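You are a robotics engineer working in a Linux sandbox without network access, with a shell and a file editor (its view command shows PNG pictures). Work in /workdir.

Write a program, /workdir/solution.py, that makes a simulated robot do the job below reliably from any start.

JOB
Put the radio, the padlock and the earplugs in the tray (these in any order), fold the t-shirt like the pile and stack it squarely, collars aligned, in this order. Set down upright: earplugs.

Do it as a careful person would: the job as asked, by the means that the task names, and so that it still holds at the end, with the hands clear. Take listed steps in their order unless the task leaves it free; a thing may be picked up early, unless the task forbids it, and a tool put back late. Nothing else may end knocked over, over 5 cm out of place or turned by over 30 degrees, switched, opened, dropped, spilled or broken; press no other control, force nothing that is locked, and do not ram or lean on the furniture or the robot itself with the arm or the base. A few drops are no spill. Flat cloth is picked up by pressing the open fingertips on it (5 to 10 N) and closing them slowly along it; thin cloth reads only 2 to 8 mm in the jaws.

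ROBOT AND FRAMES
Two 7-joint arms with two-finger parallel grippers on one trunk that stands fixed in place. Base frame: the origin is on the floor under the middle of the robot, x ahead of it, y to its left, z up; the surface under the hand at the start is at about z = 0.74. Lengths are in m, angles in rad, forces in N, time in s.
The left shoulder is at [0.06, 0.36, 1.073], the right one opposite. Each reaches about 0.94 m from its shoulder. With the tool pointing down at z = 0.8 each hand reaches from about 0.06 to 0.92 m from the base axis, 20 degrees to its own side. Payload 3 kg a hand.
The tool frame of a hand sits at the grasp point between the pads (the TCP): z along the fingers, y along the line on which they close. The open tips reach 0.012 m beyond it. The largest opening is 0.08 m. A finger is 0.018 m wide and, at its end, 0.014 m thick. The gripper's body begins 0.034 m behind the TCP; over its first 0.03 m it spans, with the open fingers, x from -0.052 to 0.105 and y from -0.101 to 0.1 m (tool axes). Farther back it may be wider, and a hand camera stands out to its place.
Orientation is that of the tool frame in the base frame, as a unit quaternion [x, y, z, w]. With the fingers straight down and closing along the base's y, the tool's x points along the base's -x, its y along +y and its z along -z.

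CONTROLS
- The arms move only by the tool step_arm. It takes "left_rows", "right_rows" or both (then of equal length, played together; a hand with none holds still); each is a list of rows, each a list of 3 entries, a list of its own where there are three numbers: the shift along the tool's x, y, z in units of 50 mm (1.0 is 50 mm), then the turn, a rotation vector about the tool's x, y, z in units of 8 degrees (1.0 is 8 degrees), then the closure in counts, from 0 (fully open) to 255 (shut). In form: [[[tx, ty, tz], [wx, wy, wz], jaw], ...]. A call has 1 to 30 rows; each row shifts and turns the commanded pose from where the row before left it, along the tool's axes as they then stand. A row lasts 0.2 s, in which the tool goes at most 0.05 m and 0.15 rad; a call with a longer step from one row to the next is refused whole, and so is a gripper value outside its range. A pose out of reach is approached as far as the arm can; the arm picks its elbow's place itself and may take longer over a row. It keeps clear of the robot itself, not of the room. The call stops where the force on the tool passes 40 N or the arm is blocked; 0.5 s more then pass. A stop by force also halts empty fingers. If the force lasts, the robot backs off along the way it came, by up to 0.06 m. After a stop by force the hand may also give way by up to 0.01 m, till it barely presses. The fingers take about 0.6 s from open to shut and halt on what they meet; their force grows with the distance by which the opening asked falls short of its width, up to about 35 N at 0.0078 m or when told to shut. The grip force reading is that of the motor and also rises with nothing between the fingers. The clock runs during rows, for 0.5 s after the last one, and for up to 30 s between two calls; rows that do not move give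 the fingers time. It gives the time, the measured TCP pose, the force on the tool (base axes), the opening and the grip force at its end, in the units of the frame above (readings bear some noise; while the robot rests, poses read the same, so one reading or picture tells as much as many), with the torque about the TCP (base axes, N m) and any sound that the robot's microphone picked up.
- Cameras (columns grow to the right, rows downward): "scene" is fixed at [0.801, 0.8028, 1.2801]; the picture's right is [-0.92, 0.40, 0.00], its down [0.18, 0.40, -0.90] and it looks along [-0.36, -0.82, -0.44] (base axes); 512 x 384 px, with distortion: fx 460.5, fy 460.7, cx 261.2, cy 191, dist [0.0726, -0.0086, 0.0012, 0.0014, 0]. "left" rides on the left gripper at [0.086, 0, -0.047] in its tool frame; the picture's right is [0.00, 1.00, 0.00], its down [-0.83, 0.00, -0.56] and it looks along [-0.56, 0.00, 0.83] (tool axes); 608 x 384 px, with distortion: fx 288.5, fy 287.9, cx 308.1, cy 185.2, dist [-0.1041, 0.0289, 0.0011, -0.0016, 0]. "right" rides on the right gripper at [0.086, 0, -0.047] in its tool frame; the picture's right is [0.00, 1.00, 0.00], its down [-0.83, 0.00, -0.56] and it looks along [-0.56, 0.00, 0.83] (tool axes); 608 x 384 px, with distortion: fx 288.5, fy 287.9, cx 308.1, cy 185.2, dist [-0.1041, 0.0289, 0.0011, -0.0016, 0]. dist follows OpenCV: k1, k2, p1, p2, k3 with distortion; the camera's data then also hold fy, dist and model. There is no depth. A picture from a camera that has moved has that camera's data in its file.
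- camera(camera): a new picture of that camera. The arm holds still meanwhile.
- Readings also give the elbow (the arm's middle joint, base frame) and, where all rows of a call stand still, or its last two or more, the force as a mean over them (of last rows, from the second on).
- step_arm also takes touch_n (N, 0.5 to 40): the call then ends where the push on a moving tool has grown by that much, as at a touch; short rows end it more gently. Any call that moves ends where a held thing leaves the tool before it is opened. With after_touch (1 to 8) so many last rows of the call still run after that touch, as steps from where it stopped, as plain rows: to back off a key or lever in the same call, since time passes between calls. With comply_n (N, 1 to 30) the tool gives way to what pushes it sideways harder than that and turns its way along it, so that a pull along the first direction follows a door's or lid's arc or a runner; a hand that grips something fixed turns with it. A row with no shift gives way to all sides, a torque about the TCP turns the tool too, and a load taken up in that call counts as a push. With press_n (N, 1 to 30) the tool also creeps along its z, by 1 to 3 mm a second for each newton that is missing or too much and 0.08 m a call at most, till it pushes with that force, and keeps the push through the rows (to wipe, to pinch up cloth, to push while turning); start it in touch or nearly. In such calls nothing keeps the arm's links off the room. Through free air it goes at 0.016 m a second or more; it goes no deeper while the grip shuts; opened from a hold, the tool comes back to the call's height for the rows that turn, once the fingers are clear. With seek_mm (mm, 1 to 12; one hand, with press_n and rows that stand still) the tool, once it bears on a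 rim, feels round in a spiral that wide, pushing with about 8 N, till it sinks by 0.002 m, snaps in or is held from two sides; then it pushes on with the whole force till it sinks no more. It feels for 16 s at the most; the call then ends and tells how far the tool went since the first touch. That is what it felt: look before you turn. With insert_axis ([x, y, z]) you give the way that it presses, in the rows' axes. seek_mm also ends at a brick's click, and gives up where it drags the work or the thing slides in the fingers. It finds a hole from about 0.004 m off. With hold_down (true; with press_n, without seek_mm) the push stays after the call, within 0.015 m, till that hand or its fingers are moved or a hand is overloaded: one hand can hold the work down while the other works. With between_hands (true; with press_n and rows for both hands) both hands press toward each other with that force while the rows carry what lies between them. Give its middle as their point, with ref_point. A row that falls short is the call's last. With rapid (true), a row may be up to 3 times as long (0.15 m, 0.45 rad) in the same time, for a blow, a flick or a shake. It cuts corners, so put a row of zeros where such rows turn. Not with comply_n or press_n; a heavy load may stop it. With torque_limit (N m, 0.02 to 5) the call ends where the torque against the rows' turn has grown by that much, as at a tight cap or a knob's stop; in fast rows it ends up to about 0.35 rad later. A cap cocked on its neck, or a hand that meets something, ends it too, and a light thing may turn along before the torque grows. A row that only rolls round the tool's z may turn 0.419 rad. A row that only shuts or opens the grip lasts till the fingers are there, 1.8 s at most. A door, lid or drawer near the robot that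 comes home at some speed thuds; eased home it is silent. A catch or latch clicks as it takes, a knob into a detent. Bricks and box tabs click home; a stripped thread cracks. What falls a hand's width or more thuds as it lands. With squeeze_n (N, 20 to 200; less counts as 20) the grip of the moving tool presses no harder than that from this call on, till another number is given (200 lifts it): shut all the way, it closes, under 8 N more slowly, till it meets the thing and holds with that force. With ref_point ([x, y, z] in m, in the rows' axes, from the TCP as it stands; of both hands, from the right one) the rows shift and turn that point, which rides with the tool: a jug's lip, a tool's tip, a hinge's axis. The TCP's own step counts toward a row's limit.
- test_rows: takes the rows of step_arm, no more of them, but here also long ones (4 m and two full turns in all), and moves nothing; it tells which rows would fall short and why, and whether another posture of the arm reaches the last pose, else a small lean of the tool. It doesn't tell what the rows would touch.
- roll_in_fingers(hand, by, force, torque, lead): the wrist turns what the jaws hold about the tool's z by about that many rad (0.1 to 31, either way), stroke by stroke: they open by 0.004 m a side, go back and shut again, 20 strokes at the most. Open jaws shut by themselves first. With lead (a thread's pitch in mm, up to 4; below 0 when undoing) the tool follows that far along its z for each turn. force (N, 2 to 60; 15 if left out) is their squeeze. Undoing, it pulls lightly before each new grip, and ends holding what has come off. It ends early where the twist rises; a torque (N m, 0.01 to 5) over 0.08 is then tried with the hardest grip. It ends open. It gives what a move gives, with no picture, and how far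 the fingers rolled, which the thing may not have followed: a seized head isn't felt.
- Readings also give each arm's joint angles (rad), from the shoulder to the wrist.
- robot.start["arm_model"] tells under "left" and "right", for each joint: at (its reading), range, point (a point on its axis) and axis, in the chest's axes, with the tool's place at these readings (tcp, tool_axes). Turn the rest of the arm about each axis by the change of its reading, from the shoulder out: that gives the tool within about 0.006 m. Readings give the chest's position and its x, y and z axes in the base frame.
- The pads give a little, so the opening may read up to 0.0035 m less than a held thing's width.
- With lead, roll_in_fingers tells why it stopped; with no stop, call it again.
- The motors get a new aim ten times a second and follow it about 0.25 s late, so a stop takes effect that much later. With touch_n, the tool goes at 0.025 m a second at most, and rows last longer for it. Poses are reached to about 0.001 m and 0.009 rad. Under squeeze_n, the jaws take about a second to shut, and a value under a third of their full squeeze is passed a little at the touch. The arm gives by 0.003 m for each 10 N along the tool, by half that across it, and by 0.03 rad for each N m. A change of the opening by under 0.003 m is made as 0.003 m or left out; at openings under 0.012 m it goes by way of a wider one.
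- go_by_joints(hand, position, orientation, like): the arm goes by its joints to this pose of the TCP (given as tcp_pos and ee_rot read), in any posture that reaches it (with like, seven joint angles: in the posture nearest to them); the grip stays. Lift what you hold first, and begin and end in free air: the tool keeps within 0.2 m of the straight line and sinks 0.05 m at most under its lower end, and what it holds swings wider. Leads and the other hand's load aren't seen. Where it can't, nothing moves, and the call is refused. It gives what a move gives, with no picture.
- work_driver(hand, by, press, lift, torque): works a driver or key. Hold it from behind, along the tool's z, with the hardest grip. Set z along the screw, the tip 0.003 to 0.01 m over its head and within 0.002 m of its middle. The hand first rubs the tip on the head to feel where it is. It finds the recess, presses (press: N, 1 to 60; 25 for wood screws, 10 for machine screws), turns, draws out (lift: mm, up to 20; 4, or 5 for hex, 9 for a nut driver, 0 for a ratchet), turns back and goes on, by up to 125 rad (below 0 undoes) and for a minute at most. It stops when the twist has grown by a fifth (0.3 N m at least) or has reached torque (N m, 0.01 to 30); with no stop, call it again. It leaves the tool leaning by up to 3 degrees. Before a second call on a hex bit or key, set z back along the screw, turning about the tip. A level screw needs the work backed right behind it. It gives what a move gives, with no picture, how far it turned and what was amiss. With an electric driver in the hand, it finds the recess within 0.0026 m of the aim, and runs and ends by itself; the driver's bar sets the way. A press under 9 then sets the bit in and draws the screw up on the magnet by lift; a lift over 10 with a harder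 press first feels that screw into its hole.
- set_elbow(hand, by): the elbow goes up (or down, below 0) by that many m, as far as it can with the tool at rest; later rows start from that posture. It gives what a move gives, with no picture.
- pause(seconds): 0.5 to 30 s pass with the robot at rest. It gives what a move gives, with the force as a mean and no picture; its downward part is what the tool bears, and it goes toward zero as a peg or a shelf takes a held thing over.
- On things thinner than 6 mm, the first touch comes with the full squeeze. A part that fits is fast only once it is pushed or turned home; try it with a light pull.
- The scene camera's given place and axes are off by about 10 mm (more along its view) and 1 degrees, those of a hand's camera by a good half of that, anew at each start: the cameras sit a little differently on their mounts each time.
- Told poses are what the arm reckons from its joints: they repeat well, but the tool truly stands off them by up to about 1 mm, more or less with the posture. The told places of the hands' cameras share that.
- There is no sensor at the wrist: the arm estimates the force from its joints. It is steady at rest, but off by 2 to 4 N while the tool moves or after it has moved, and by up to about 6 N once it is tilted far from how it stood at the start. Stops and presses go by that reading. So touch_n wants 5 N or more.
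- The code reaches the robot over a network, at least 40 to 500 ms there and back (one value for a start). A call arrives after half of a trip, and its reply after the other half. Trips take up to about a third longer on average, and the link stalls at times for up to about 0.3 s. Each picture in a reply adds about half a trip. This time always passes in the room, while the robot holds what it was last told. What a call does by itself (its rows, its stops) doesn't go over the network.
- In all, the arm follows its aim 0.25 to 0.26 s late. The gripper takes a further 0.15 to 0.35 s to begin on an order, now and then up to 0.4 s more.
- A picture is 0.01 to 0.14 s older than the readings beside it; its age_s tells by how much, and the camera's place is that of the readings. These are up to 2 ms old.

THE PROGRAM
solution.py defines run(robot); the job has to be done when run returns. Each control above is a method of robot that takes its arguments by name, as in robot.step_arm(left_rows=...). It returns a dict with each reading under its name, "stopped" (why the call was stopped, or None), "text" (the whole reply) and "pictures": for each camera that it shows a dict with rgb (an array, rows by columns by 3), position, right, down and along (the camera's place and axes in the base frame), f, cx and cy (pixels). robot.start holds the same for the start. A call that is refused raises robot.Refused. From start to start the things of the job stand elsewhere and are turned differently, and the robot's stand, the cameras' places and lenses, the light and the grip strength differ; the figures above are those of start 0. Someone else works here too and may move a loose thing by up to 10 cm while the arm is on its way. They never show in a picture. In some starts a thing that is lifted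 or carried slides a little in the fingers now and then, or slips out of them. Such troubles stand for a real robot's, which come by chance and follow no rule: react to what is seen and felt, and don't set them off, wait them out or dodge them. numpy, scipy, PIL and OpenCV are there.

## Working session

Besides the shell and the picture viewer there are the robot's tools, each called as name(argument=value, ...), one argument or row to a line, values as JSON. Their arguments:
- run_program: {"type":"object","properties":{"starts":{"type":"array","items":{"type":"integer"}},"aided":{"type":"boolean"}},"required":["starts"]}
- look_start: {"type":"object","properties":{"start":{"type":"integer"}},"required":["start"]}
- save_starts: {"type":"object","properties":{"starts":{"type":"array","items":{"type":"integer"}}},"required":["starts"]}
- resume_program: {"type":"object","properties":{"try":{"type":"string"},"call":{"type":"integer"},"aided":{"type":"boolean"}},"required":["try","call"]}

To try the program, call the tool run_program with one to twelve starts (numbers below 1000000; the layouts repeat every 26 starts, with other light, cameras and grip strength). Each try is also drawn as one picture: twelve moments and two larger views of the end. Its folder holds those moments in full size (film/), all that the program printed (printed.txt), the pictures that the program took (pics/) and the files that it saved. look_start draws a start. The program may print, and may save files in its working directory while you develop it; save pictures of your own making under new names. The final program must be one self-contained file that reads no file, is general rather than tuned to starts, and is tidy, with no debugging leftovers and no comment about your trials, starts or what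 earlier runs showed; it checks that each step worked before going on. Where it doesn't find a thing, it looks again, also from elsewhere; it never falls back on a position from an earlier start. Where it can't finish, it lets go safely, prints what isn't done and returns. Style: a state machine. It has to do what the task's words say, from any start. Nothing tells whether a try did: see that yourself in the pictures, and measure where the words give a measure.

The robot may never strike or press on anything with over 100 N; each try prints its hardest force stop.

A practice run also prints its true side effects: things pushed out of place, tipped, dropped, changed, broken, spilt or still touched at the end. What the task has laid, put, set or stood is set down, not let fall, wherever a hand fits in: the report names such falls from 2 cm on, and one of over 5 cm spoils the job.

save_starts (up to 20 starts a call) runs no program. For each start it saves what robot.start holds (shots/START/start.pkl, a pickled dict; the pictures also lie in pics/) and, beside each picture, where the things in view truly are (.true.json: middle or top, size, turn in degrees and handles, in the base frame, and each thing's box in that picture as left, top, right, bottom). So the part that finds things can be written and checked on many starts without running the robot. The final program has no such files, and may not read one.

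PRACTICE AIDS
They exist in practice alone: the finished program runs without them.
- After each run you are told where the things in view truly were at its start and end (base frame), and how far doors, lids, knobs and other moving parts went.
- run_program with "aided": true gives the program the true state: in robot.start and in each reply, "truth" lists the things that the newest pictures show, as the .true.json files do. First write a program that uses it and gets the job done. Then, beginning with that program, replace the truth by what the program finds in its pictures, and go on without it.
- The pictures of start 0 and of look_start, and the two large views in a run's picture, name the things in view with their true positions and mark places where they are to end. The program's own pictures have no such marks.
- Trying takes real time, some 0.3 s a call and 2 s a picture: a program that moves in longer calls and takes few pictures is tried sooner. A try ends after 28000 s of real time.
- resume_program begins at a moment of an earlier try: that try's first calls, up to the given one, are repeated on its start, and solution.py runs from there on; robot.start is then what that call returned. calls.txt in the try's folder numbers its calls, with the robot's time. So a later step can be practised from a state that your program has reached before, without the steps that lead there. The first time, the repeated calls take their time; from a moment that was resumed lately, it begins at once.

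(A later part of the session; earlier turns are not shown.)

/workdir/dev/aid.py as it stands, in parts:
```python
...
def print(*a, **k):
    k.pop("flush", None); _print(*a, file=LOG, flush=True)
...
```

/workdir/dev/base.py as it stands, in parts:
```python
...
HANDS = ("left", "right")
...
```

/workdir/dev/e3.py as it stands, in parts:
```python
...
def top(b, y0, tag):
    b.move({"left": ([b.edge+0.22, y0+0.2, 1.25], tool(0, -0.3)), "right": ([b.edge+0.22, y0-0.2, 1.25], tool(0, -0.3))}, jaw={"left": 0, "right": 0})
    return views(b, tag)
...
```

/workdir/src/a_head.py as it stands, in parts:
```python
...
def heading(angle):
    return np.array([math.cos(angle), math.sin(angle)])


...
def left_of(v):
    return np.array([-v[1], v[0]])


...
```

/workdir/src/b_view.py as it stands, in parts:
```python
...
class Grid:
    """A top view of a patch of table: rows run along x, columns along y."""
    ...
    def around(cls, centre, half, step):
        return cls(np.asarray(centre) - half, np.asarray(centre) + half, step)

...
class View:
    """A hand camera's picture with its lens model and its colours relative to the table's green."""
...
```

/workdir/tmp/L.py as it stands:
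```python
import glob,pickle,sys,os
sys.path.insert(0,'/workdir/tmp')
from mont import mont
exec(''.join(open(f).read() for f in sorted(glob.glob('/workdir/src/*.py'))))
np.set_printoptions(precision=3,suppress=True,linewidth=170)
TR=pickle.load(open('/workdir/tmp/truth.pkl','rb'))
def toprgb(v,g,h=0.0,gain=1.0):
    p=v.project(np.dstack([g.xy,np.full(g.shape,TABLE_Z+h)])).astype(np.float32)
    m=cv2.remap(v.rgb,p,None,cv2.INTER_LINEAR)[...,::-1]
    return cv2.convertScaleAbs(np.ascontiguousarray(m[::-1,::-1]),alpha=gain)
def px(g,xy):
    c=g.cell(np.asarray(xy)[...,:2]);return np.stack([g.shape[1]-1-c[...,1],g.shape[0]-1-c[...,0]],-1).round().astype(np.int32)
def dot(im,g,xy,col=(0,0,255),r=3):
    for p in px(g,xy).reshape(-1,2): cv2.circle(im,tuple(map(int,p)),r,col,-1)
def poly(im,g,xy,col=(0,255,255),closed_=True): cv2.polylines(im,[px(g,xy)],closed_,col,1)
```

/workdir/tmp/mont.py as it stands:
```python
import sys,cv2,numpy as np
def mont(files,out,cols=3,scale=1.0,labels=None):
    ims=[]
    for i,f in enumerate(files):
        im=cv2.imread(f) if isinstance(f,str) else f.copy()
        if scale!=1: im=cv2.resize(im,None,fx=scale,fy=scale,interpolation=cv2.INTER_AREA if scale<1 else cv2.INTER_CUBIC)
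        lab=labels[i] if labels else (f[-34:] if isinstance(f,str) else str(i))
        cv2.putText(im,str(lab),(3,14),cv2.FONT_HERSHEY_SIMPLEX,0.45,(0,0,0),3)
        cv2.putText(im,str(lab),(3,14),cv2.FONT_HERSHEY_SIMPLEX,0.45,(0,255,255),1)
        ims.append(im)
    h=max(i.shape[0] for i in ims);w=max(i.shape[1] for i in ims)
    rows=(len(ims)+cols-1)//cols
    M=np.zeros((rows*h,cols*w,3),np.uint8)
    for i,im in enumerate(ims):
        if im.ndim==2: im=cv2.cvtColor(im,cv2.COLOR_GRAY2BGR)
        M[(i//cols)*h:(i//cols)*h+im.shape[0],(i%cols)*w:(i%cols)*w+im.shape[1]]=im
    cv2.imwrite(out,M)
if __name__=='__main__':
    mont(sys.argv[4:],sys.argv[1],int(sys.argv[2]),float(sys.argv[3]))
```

View /workdir/start0/pics/000_scene.png

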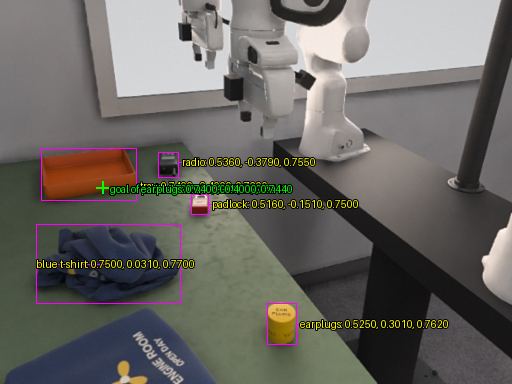

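View /workdir/tmp/a.png

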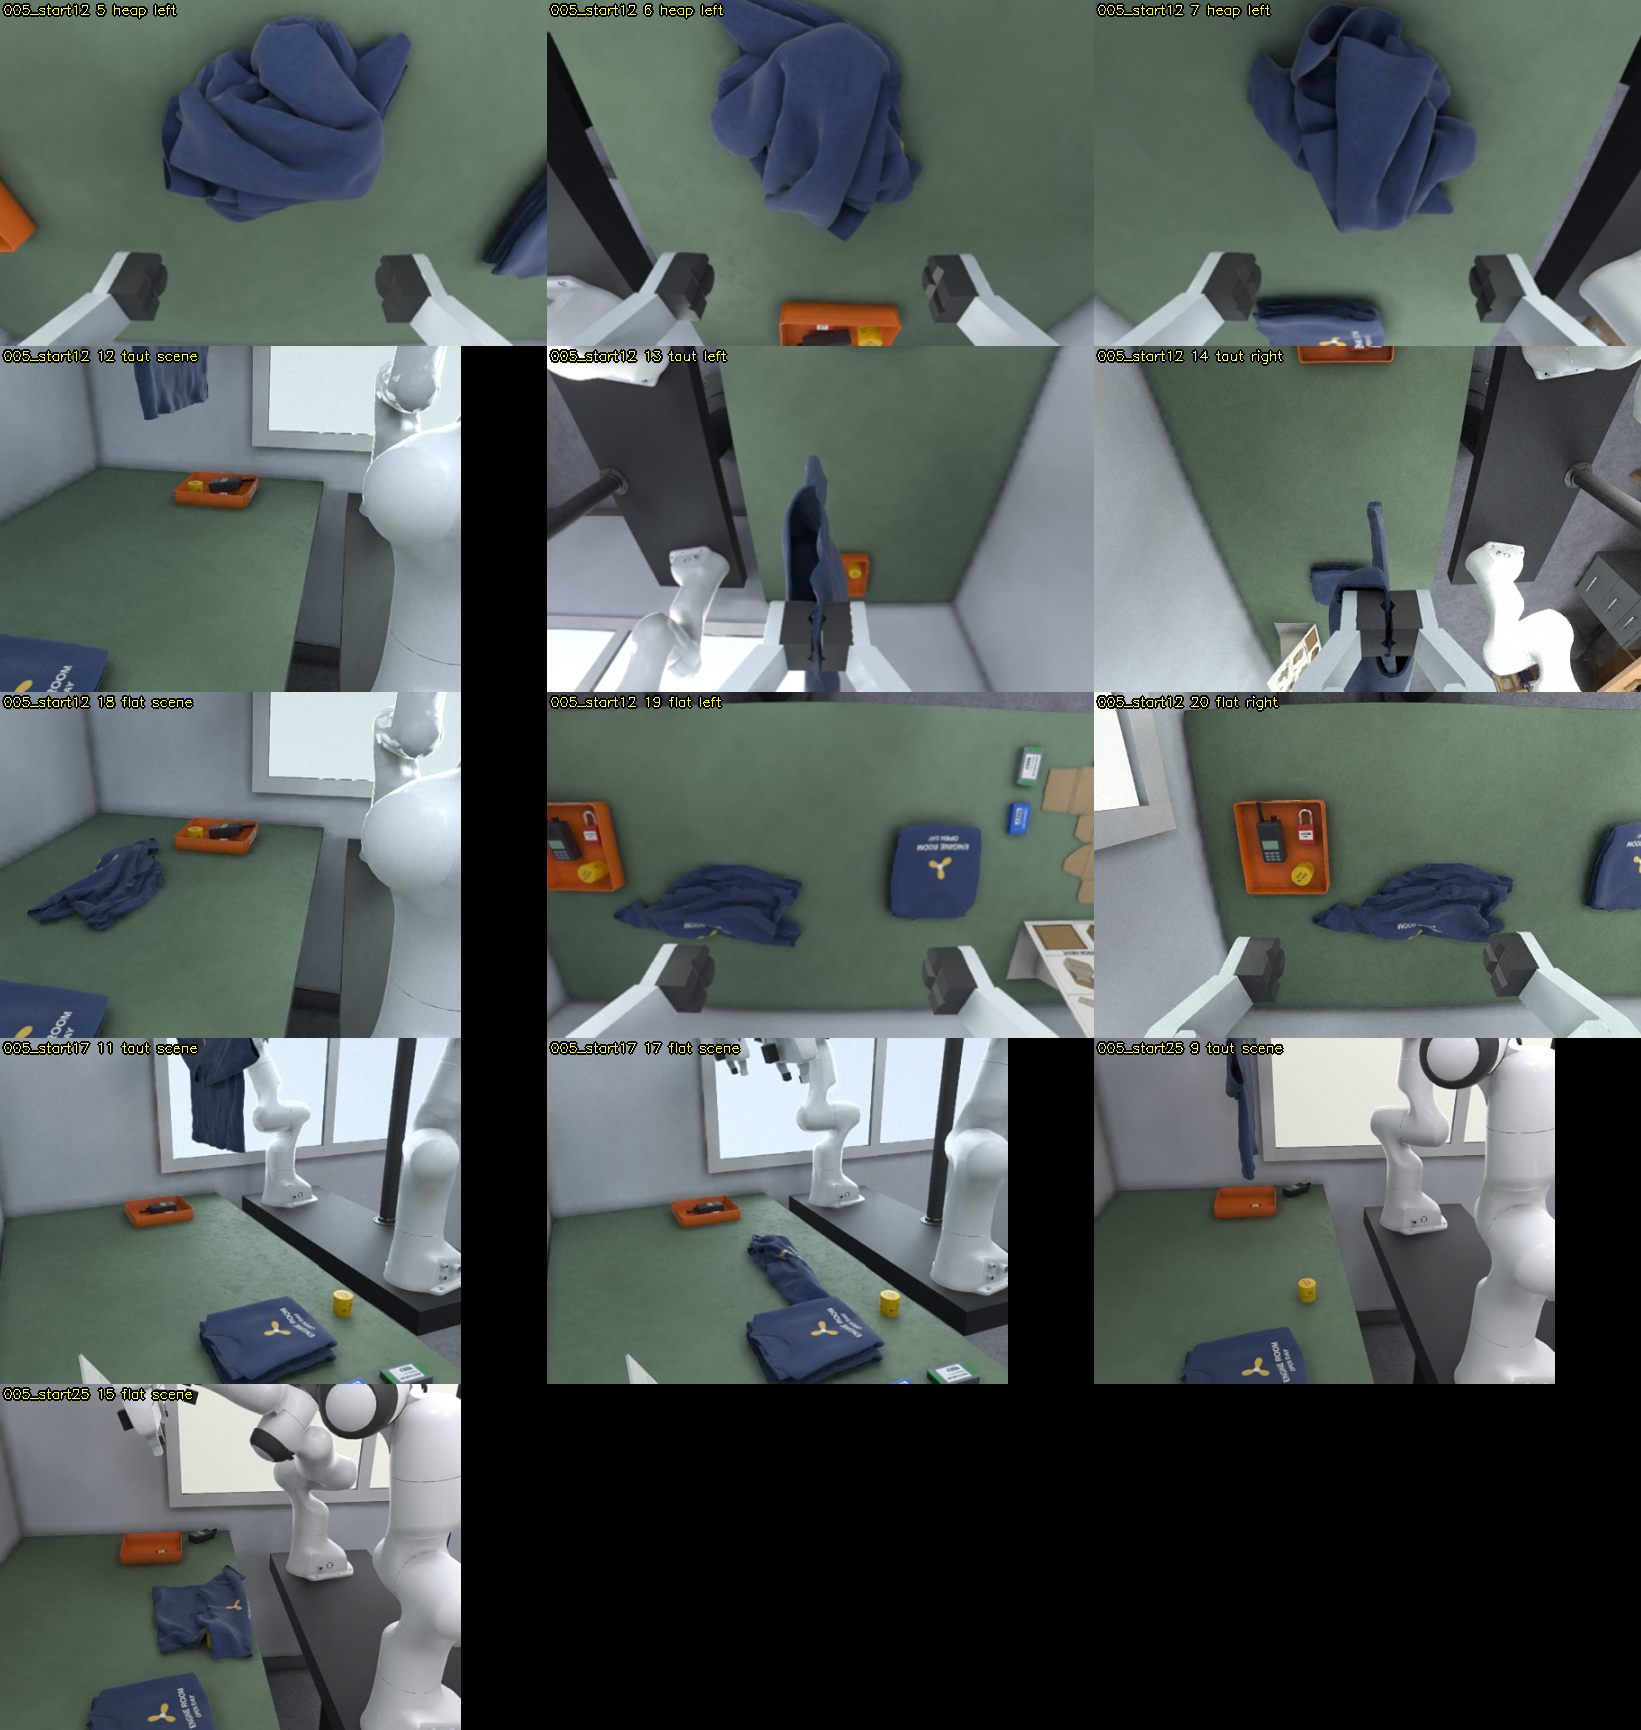

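```bash
cd /workdir && cat > tmp/t.py <<'E'
from L import *
for n in range(26):
    T=TR[n]; f=lambda k:(np.round(T[k]['centre'][:2],2).tolist(),round(T[k].get('yaw',0))) if k in T else None
    print(n,'tray',f('tray'),'rad',f('radio'),'pad',f('padlock'),'ear',f('earplugs')[0] if 'earplugs' in T else None,'heap',f('blue t-shirt')[0],'pile',f('pile_top'))
print(TR[0]['blue t-shirt']);print(TR[0]['pile_top']);print(TR[0]['tray']);print(TR[0]['radio'])
st=pickle.load(open('shots/0/start.pkl','rb'))
for h in HANDS:
    print({k:np.array(v).round(3).tolist() for k,v in st['arm_model'][h].items()})
E
PYTHONPATH=$PYTHONPATH:tmp python3 tmp/t.py
```

```text
0 tray ([0.74, -0.4], -90) rad ([0.54, -0.38], -14) pad ([0.52, -0.15], 160) ear [0.52, 0.3] heap [0.75, 0.03] pile ([0.78, 0.33], -72)
1 tray ([0.69, -0.45], -90) rad ([0.49, -0.38], -168) pad ([0.59, -0.17], -59) ear [0.47, 0.15] heap [0.71, -0.03] pile ([0.65, 0.3], -98)
2 tray ([0.69, -0.4], -90) rad ([0.5, -0.22], -70) pad ([0.44, -0.36], -92) ear [0.47, 0.27] heap [0.63, 0.04] pile ([0.69, 0.45], -106)
3 tray ([0.64, -0.4], -90) rad ([0.47, -0.34], 10) pad ([0.55, -0.11], 139) ear [0.39, 0.43] heap [0.59, 0.02] pile ([0.62, 0.42], -78)
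4 tray ([0.74, -0.4], -90) rad ([0.59, -0.07], -19) pad ([0.66, -0.21], -31) ear [0.74, 0.22] heap [0.72, 0.06] pile ([0.75, 0.44], -64)
5 tray ([0.69, -0.35], -90) rad ([0.6, -0.16], -174) pad ([0.5, -0.03], 49) ear [0.56, 0.22] heap [0.72, 0.13] pile ([0.69, 0.53], -74)
6 tray ([0.69, -0.35], -90) rad ([0.5, -0.14], -142) pad ([0.53, 0.02], -123) ear [0.52, 0.23] heap [0.65, 0.08] pile ([0.78, 0.41], -65)
7 tray ([0.69, -0.35], -90) rad ([0.53, 0.04], 14) pad ([0.51, -0.2], -68) ear [0.56, 0.24] heap [0.7, 0.03] pile ([0.66, 0.43], -75)
8 tray ([0.74, -0.45], -90) rad ([0.66, -0.24], -119) pad ([0.57, -0.34], 58) ear [0.59, 0.13] heap [0.72, -0.02] pile ([0.75, 0.4], -90)
9 tray ([0.69, -0.65], -90) rad ([0.46, -0.49], -180) pad ([0.57, -0.36], 135) ear [0.56, -0.02] heap [0.67, -0.17] pile ([0.68, 0.22], -92)
10 tray ([0.69, -0.35], -90) rad ([0.61, -0.1], -107) pad ([0.47, -0.02], 37) ear [0.51, 0.24] heap [0.61, 0.08] pile ([0.62, 0.47], -103)
11 tray ([0.69, -0.35], -90) rad ([0.45, -0.32], 145) pad ([0.59, -0.07], 120) ear [0.5, 0.36] heap [0.71, 0.08] pile ([0.76, 0.39], -83)
12 tray ([0.54, -0.4], -90) rad ([0.35, -0.29], 147) pad ([0.35, -0.09], 116) ear [0.4, 0.32] heap [0.48, 0.05] pile ([0.6, 0.47], -88)
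13 tray ([0.69, -0.35], -90) rad ([0.46, -0.34], -168) pad ([0.66, -0.11], 171) ear [0.48, 0.18] heap [0.65, 0.14] pile ([0.58, 0.47], -83)
14 tray ([0.69, -0.35], -90) rad ([0.49, -0.38], 120) pad ([0.53, -0.14], 52) ear [0.51, 0.22] heap [0.69, 0.16] pile None
15 tray ([0.62, -0.36], -160) rad ([0.6, -0.13], 64) pad ([0.53, 0.12], -110) ear [0.51, 0.26] heap [0.75, 0.14] pile ([0.77, 0.47], -84)
16 tray ([0.64, -0.4], -90) rad ([0.53, -0.13], 105) pad ([0.46, -0.44], -53) ear [0.49, 0.1] heap [0.66, 0.07] pile None
17 tray ([0.54, -0.4], -90) rad ([0.43, -0.15], -79) pad ([0.36, -0.27], 28) ear [0.32, 0.43] heap [0.53, 0.0] pile ([0.54, 0.47], -88)
18 tray ([0.79, -0.5], -90) rad ([0.6, -0.4], 125) pad ([0.56, -0.19], -123) ear [0.56, 0.02] heap [0.71, -0.08] pile ([0.82, 0.32], -112)
19 tray ([0.79, -0.35], -90) rad ([0.58, -0.29], 11) pad ([0.72, -0.16], -28) ear [0.6, 0.36] heap [0.76, 0.13] pile ([0.85, 0.52], -76)
20 tray ([0.69, -0.45], -90) rad ([0.49, -0.52], -125) pad ([0.46, -0.16], 41) ear [0.46, 0.15] heap [0.65, -0.02] pile ([0.64, 0.31], -94)
21 tray ([0.88, 0.24], -45) rad ([0.69, 0.11], -125) pad ([0.63, 0.29], -163) ear [0.37, 0.6] heap [0.61, 0.51] pile ([0.31, 0.82], -12)
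22 tray ([0.64, -0.35], -90) rad ([0.42, -0.38], -107) pad ([0.47, -0.14], 53) ear [0.51, 0.28] heap [0.69, 0.04] pile None
23 tray ([0.69, -0.5], -90) rad ([0.53, -0.47], 171) pad ([0.51, -0.26], -119) ear [0.5, -0.08] heap [0.72, -0.01] pile None
24 tray ([0.69, -0.45], -90) rad ([0.6, -0.23], 128) pad ([0.5, -0.34], -108) ear [0.44, 0.35] heap [0.74, 0.0] pile ([0.7, 0.41], -100)
25 tray ([0.59, -0.55], -90) rad ([0.39, -0.66], 128) pad ([0.4, -0.27], -4) ear [0.38, 0.12] heap [0.57, -0.15] pile ([0.54, 0.31], -77)
{'name': 'blue t-shirt', 'centre': [0.75, 0.031, 0.77], 'corners': [[0.627, 0.084, 0.755], [0.78, -0.071, 0.753], [0.868, 0.04, 0.746], [0.712, 0.124, 0.749]], 'top_z': 0.828, 'own_corners': [[0.67, 0.021, 0.742], [0.75, 0.0, 0.744], [0.771, -0.053, 0.741], [0.665, 0.093, 0.741]], 'lies_open': 0.18, 'neck': [0.851, 0.046, 0.749], 'box': [97, 181, 189, 254]}
{'name': 'folded blue t-shirt', 'centre': [0.784, 0.326, 0.771], 'size': [0.215, 0.244, 0.021], 'yaw': -72.0, 'tilt': 0, 'foot_top_z': [0.761, 0.781], 'box': [-3, 241, 91, 325]}
{'name': 'tray', 'centre': [0.74, -0.4, 0.76], 'size': [0.19, 0.21, 0.04], 'yaw': -90.0, 'tilt': 0, 'foot_top_z': [0.74, 0.78], 'box': [200, 139, 300, 184]}
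{'name': 'radio', 'centre': [0.536, -0.379, 0.755], 'size': [0.05, 0.138, 0.03], 'yaw': -14.0, 'tilt': 0, 'foot_top_z': [0.74, 0.77], 'box': [303, 163, 342, 188]}Traceback (most recent call last):
  File "/workdir/tmp/t.py", line 8, in <module>
    print({k:np.array(v).round(3).tolist() for k,v in st['arm_model'][h].items()})
             ~~~~~~~~~~~~~~~~~^^^
numpy._core._exceptions._UFuncOutputCastingError: Cannot cast ufunc 'multiply' output from dtype('float64') to dtype('bool') with casting rule 'same_kind'
```

```bash
cd /workdir && cat > tmp/t.py <<'E'
from L import *
ims=[];labs=[]
for r in (12,17,3,16):
    S=pickle.load(open(f'runs/005_start{r}/shots.pkl','rb'))
    for tag,cam,pic,tr in S:
        if tag in('radio','padlock','earplugs'):
            t=[x for x in tr if x['name']==tag]
            if not t: continue
            t=t[0];v=View(pic,cam);g=Grid.around(t['centre'][:2],0.09,0.001);h=t['size'][2]
            im=toprgb(v,g,h*0.85,1.5);y=math.radians(t['yaw']);a=heading(y);b=left_of(a)
            poly(im,g,[np.array(t['centre'][:2])+a*i*t['size'][0]/2+b*j*t['size'][1]/2 for i,j in((1,1),(1,-1),(-1,-1),(-1,1))])
            ims.append(im);labs.append(f'{r}{tag}')
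            tp=v.top(g,h*0.85);m=np.zeros(g.shape+(3,),np.uint8)
            for k,c in(('table',(0,120,0)),('grey',(128,128,128)),('blue',(255,0,0)),('red',(0,0,255)),('orange',(0,128,255)),('yellow',(0,255,255))): m[getattr(tp,k)]=c
            m[tp.grey&(tp.light<-0.3)]=(60,60,60)
            ims.append(m[::-1,::-1].copy());labs.append('')
mont(ims,'tmp/a.png',6,1.3,labs)
st=pickle.load(open('shots/0/start.pkl','rb'))
for h in HANDS:
    print({k:v for k,v in st['arm_model'][h].items()})
print([k for k in st])
E
PYTHONPATH=$PYTHONPATH:tmp python3 tmp/t.py
```

```text
{'at': [0.45989, -0.06912, 0.12601, 2.30244, 0.01065, 0.90792, 0.57858], 'range': [[-2.86234, 2.86234], [-1.72788, 1.72788], [-2.86234, 2.86234], [0.10472, 3.03687], [-2.86234, 2.86234], [-0.57596, 3.12414], [-3.64774, 2.07694]], 'point': [[0.06, 0.36, 0.0], [0.06, 0.36, 0.0], [0.0404, 0.3697, 0.3152], [0.109, 0.3241, 0.3209], [0.4043, 0.13, 0.1495], [0.4043, 0.13, 0.1495], [0.478, 0.0819, 0.0425]], 'axis': [[0.0, 0.0, -1.0], [0.4439, 0.8961, 0.0], [0.0619, -0.0307, -0.9976], [0.5528, 0.8333, 0.0087], [-0.6597, 0.4312, 0.6156], [0.5473, 0.8369, 0.0003], [0.0001, -0.0004, 1.0]], 'slides': [False, False, False, False, False, False, False], 'tcp': [0.478, 0.0819, -0.0575], 'tool_axes': [[-1.0, 0.0006, 0.0001], [0.0006, 1.0, 0.0004], [-0.0001, 0.0004, -1.0]]}
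{'at': [0.07994, -0.44052, 0.07889, 2.57419, 0.03962, 1.00775, 0.1295], 'range': [[-2.86234, 2.86234], [-1.72788, 1.72788], [-2.86234, 2.86234], [0.10472, 3.03687], [-2.86234, 2.86234], [-0.57596, 3.12414], [-3.64774, 2.07694]], 'point': [[0.06, -0.36, 0.0], [0.06, -0.36, 0.0], [-0.0743, -0.3708, 0.2858], [-0.0007, -0.3583, 0.3209], [0.3644, -0.3073, 0.1854], [0.3644, -0.3073, 0.1854], [0.4516, -0.2959, 0.0784]], 'axis': [[0.0, 0.0, 1.0], [-0.0798, 0.9968, 0.0], [-0.4251, -0.034, 0.9045], [-0.1505, 0.988, -0.0336], [0.8382, 0.1096, -0.5343], [-0.1296, 0.9916, -0.0001], [-0.0006, -0.0001, -1.0]], 'slides': [False, False, False, False, False, False, False], 'tcp': [0.4516, -0.2959, -0.0216], 'tool_axes': [[-1.0, -0.0005, 0.0006], [-0.0005, 1.0, -0.0001], [-0.0006, -0.0001, -1.0]]}
['stopped', 'text', 'clock', 'left_tcp_pos', 'left_ee_rot', 'left_contact_force', 'left_moment', 'left_finger_gap', 'left_grip_force', 'left_joint angles', 'left_elbow', 'right_tcp_pos', 'right_ee_rot', 'right_contact_force', 'right_moment', 'right_finger_gap', 'right_grip_force', 'right_joint angles', 'right_elbow', 'chest position', 'chest axes', 'pictures', 'arm_model']
```

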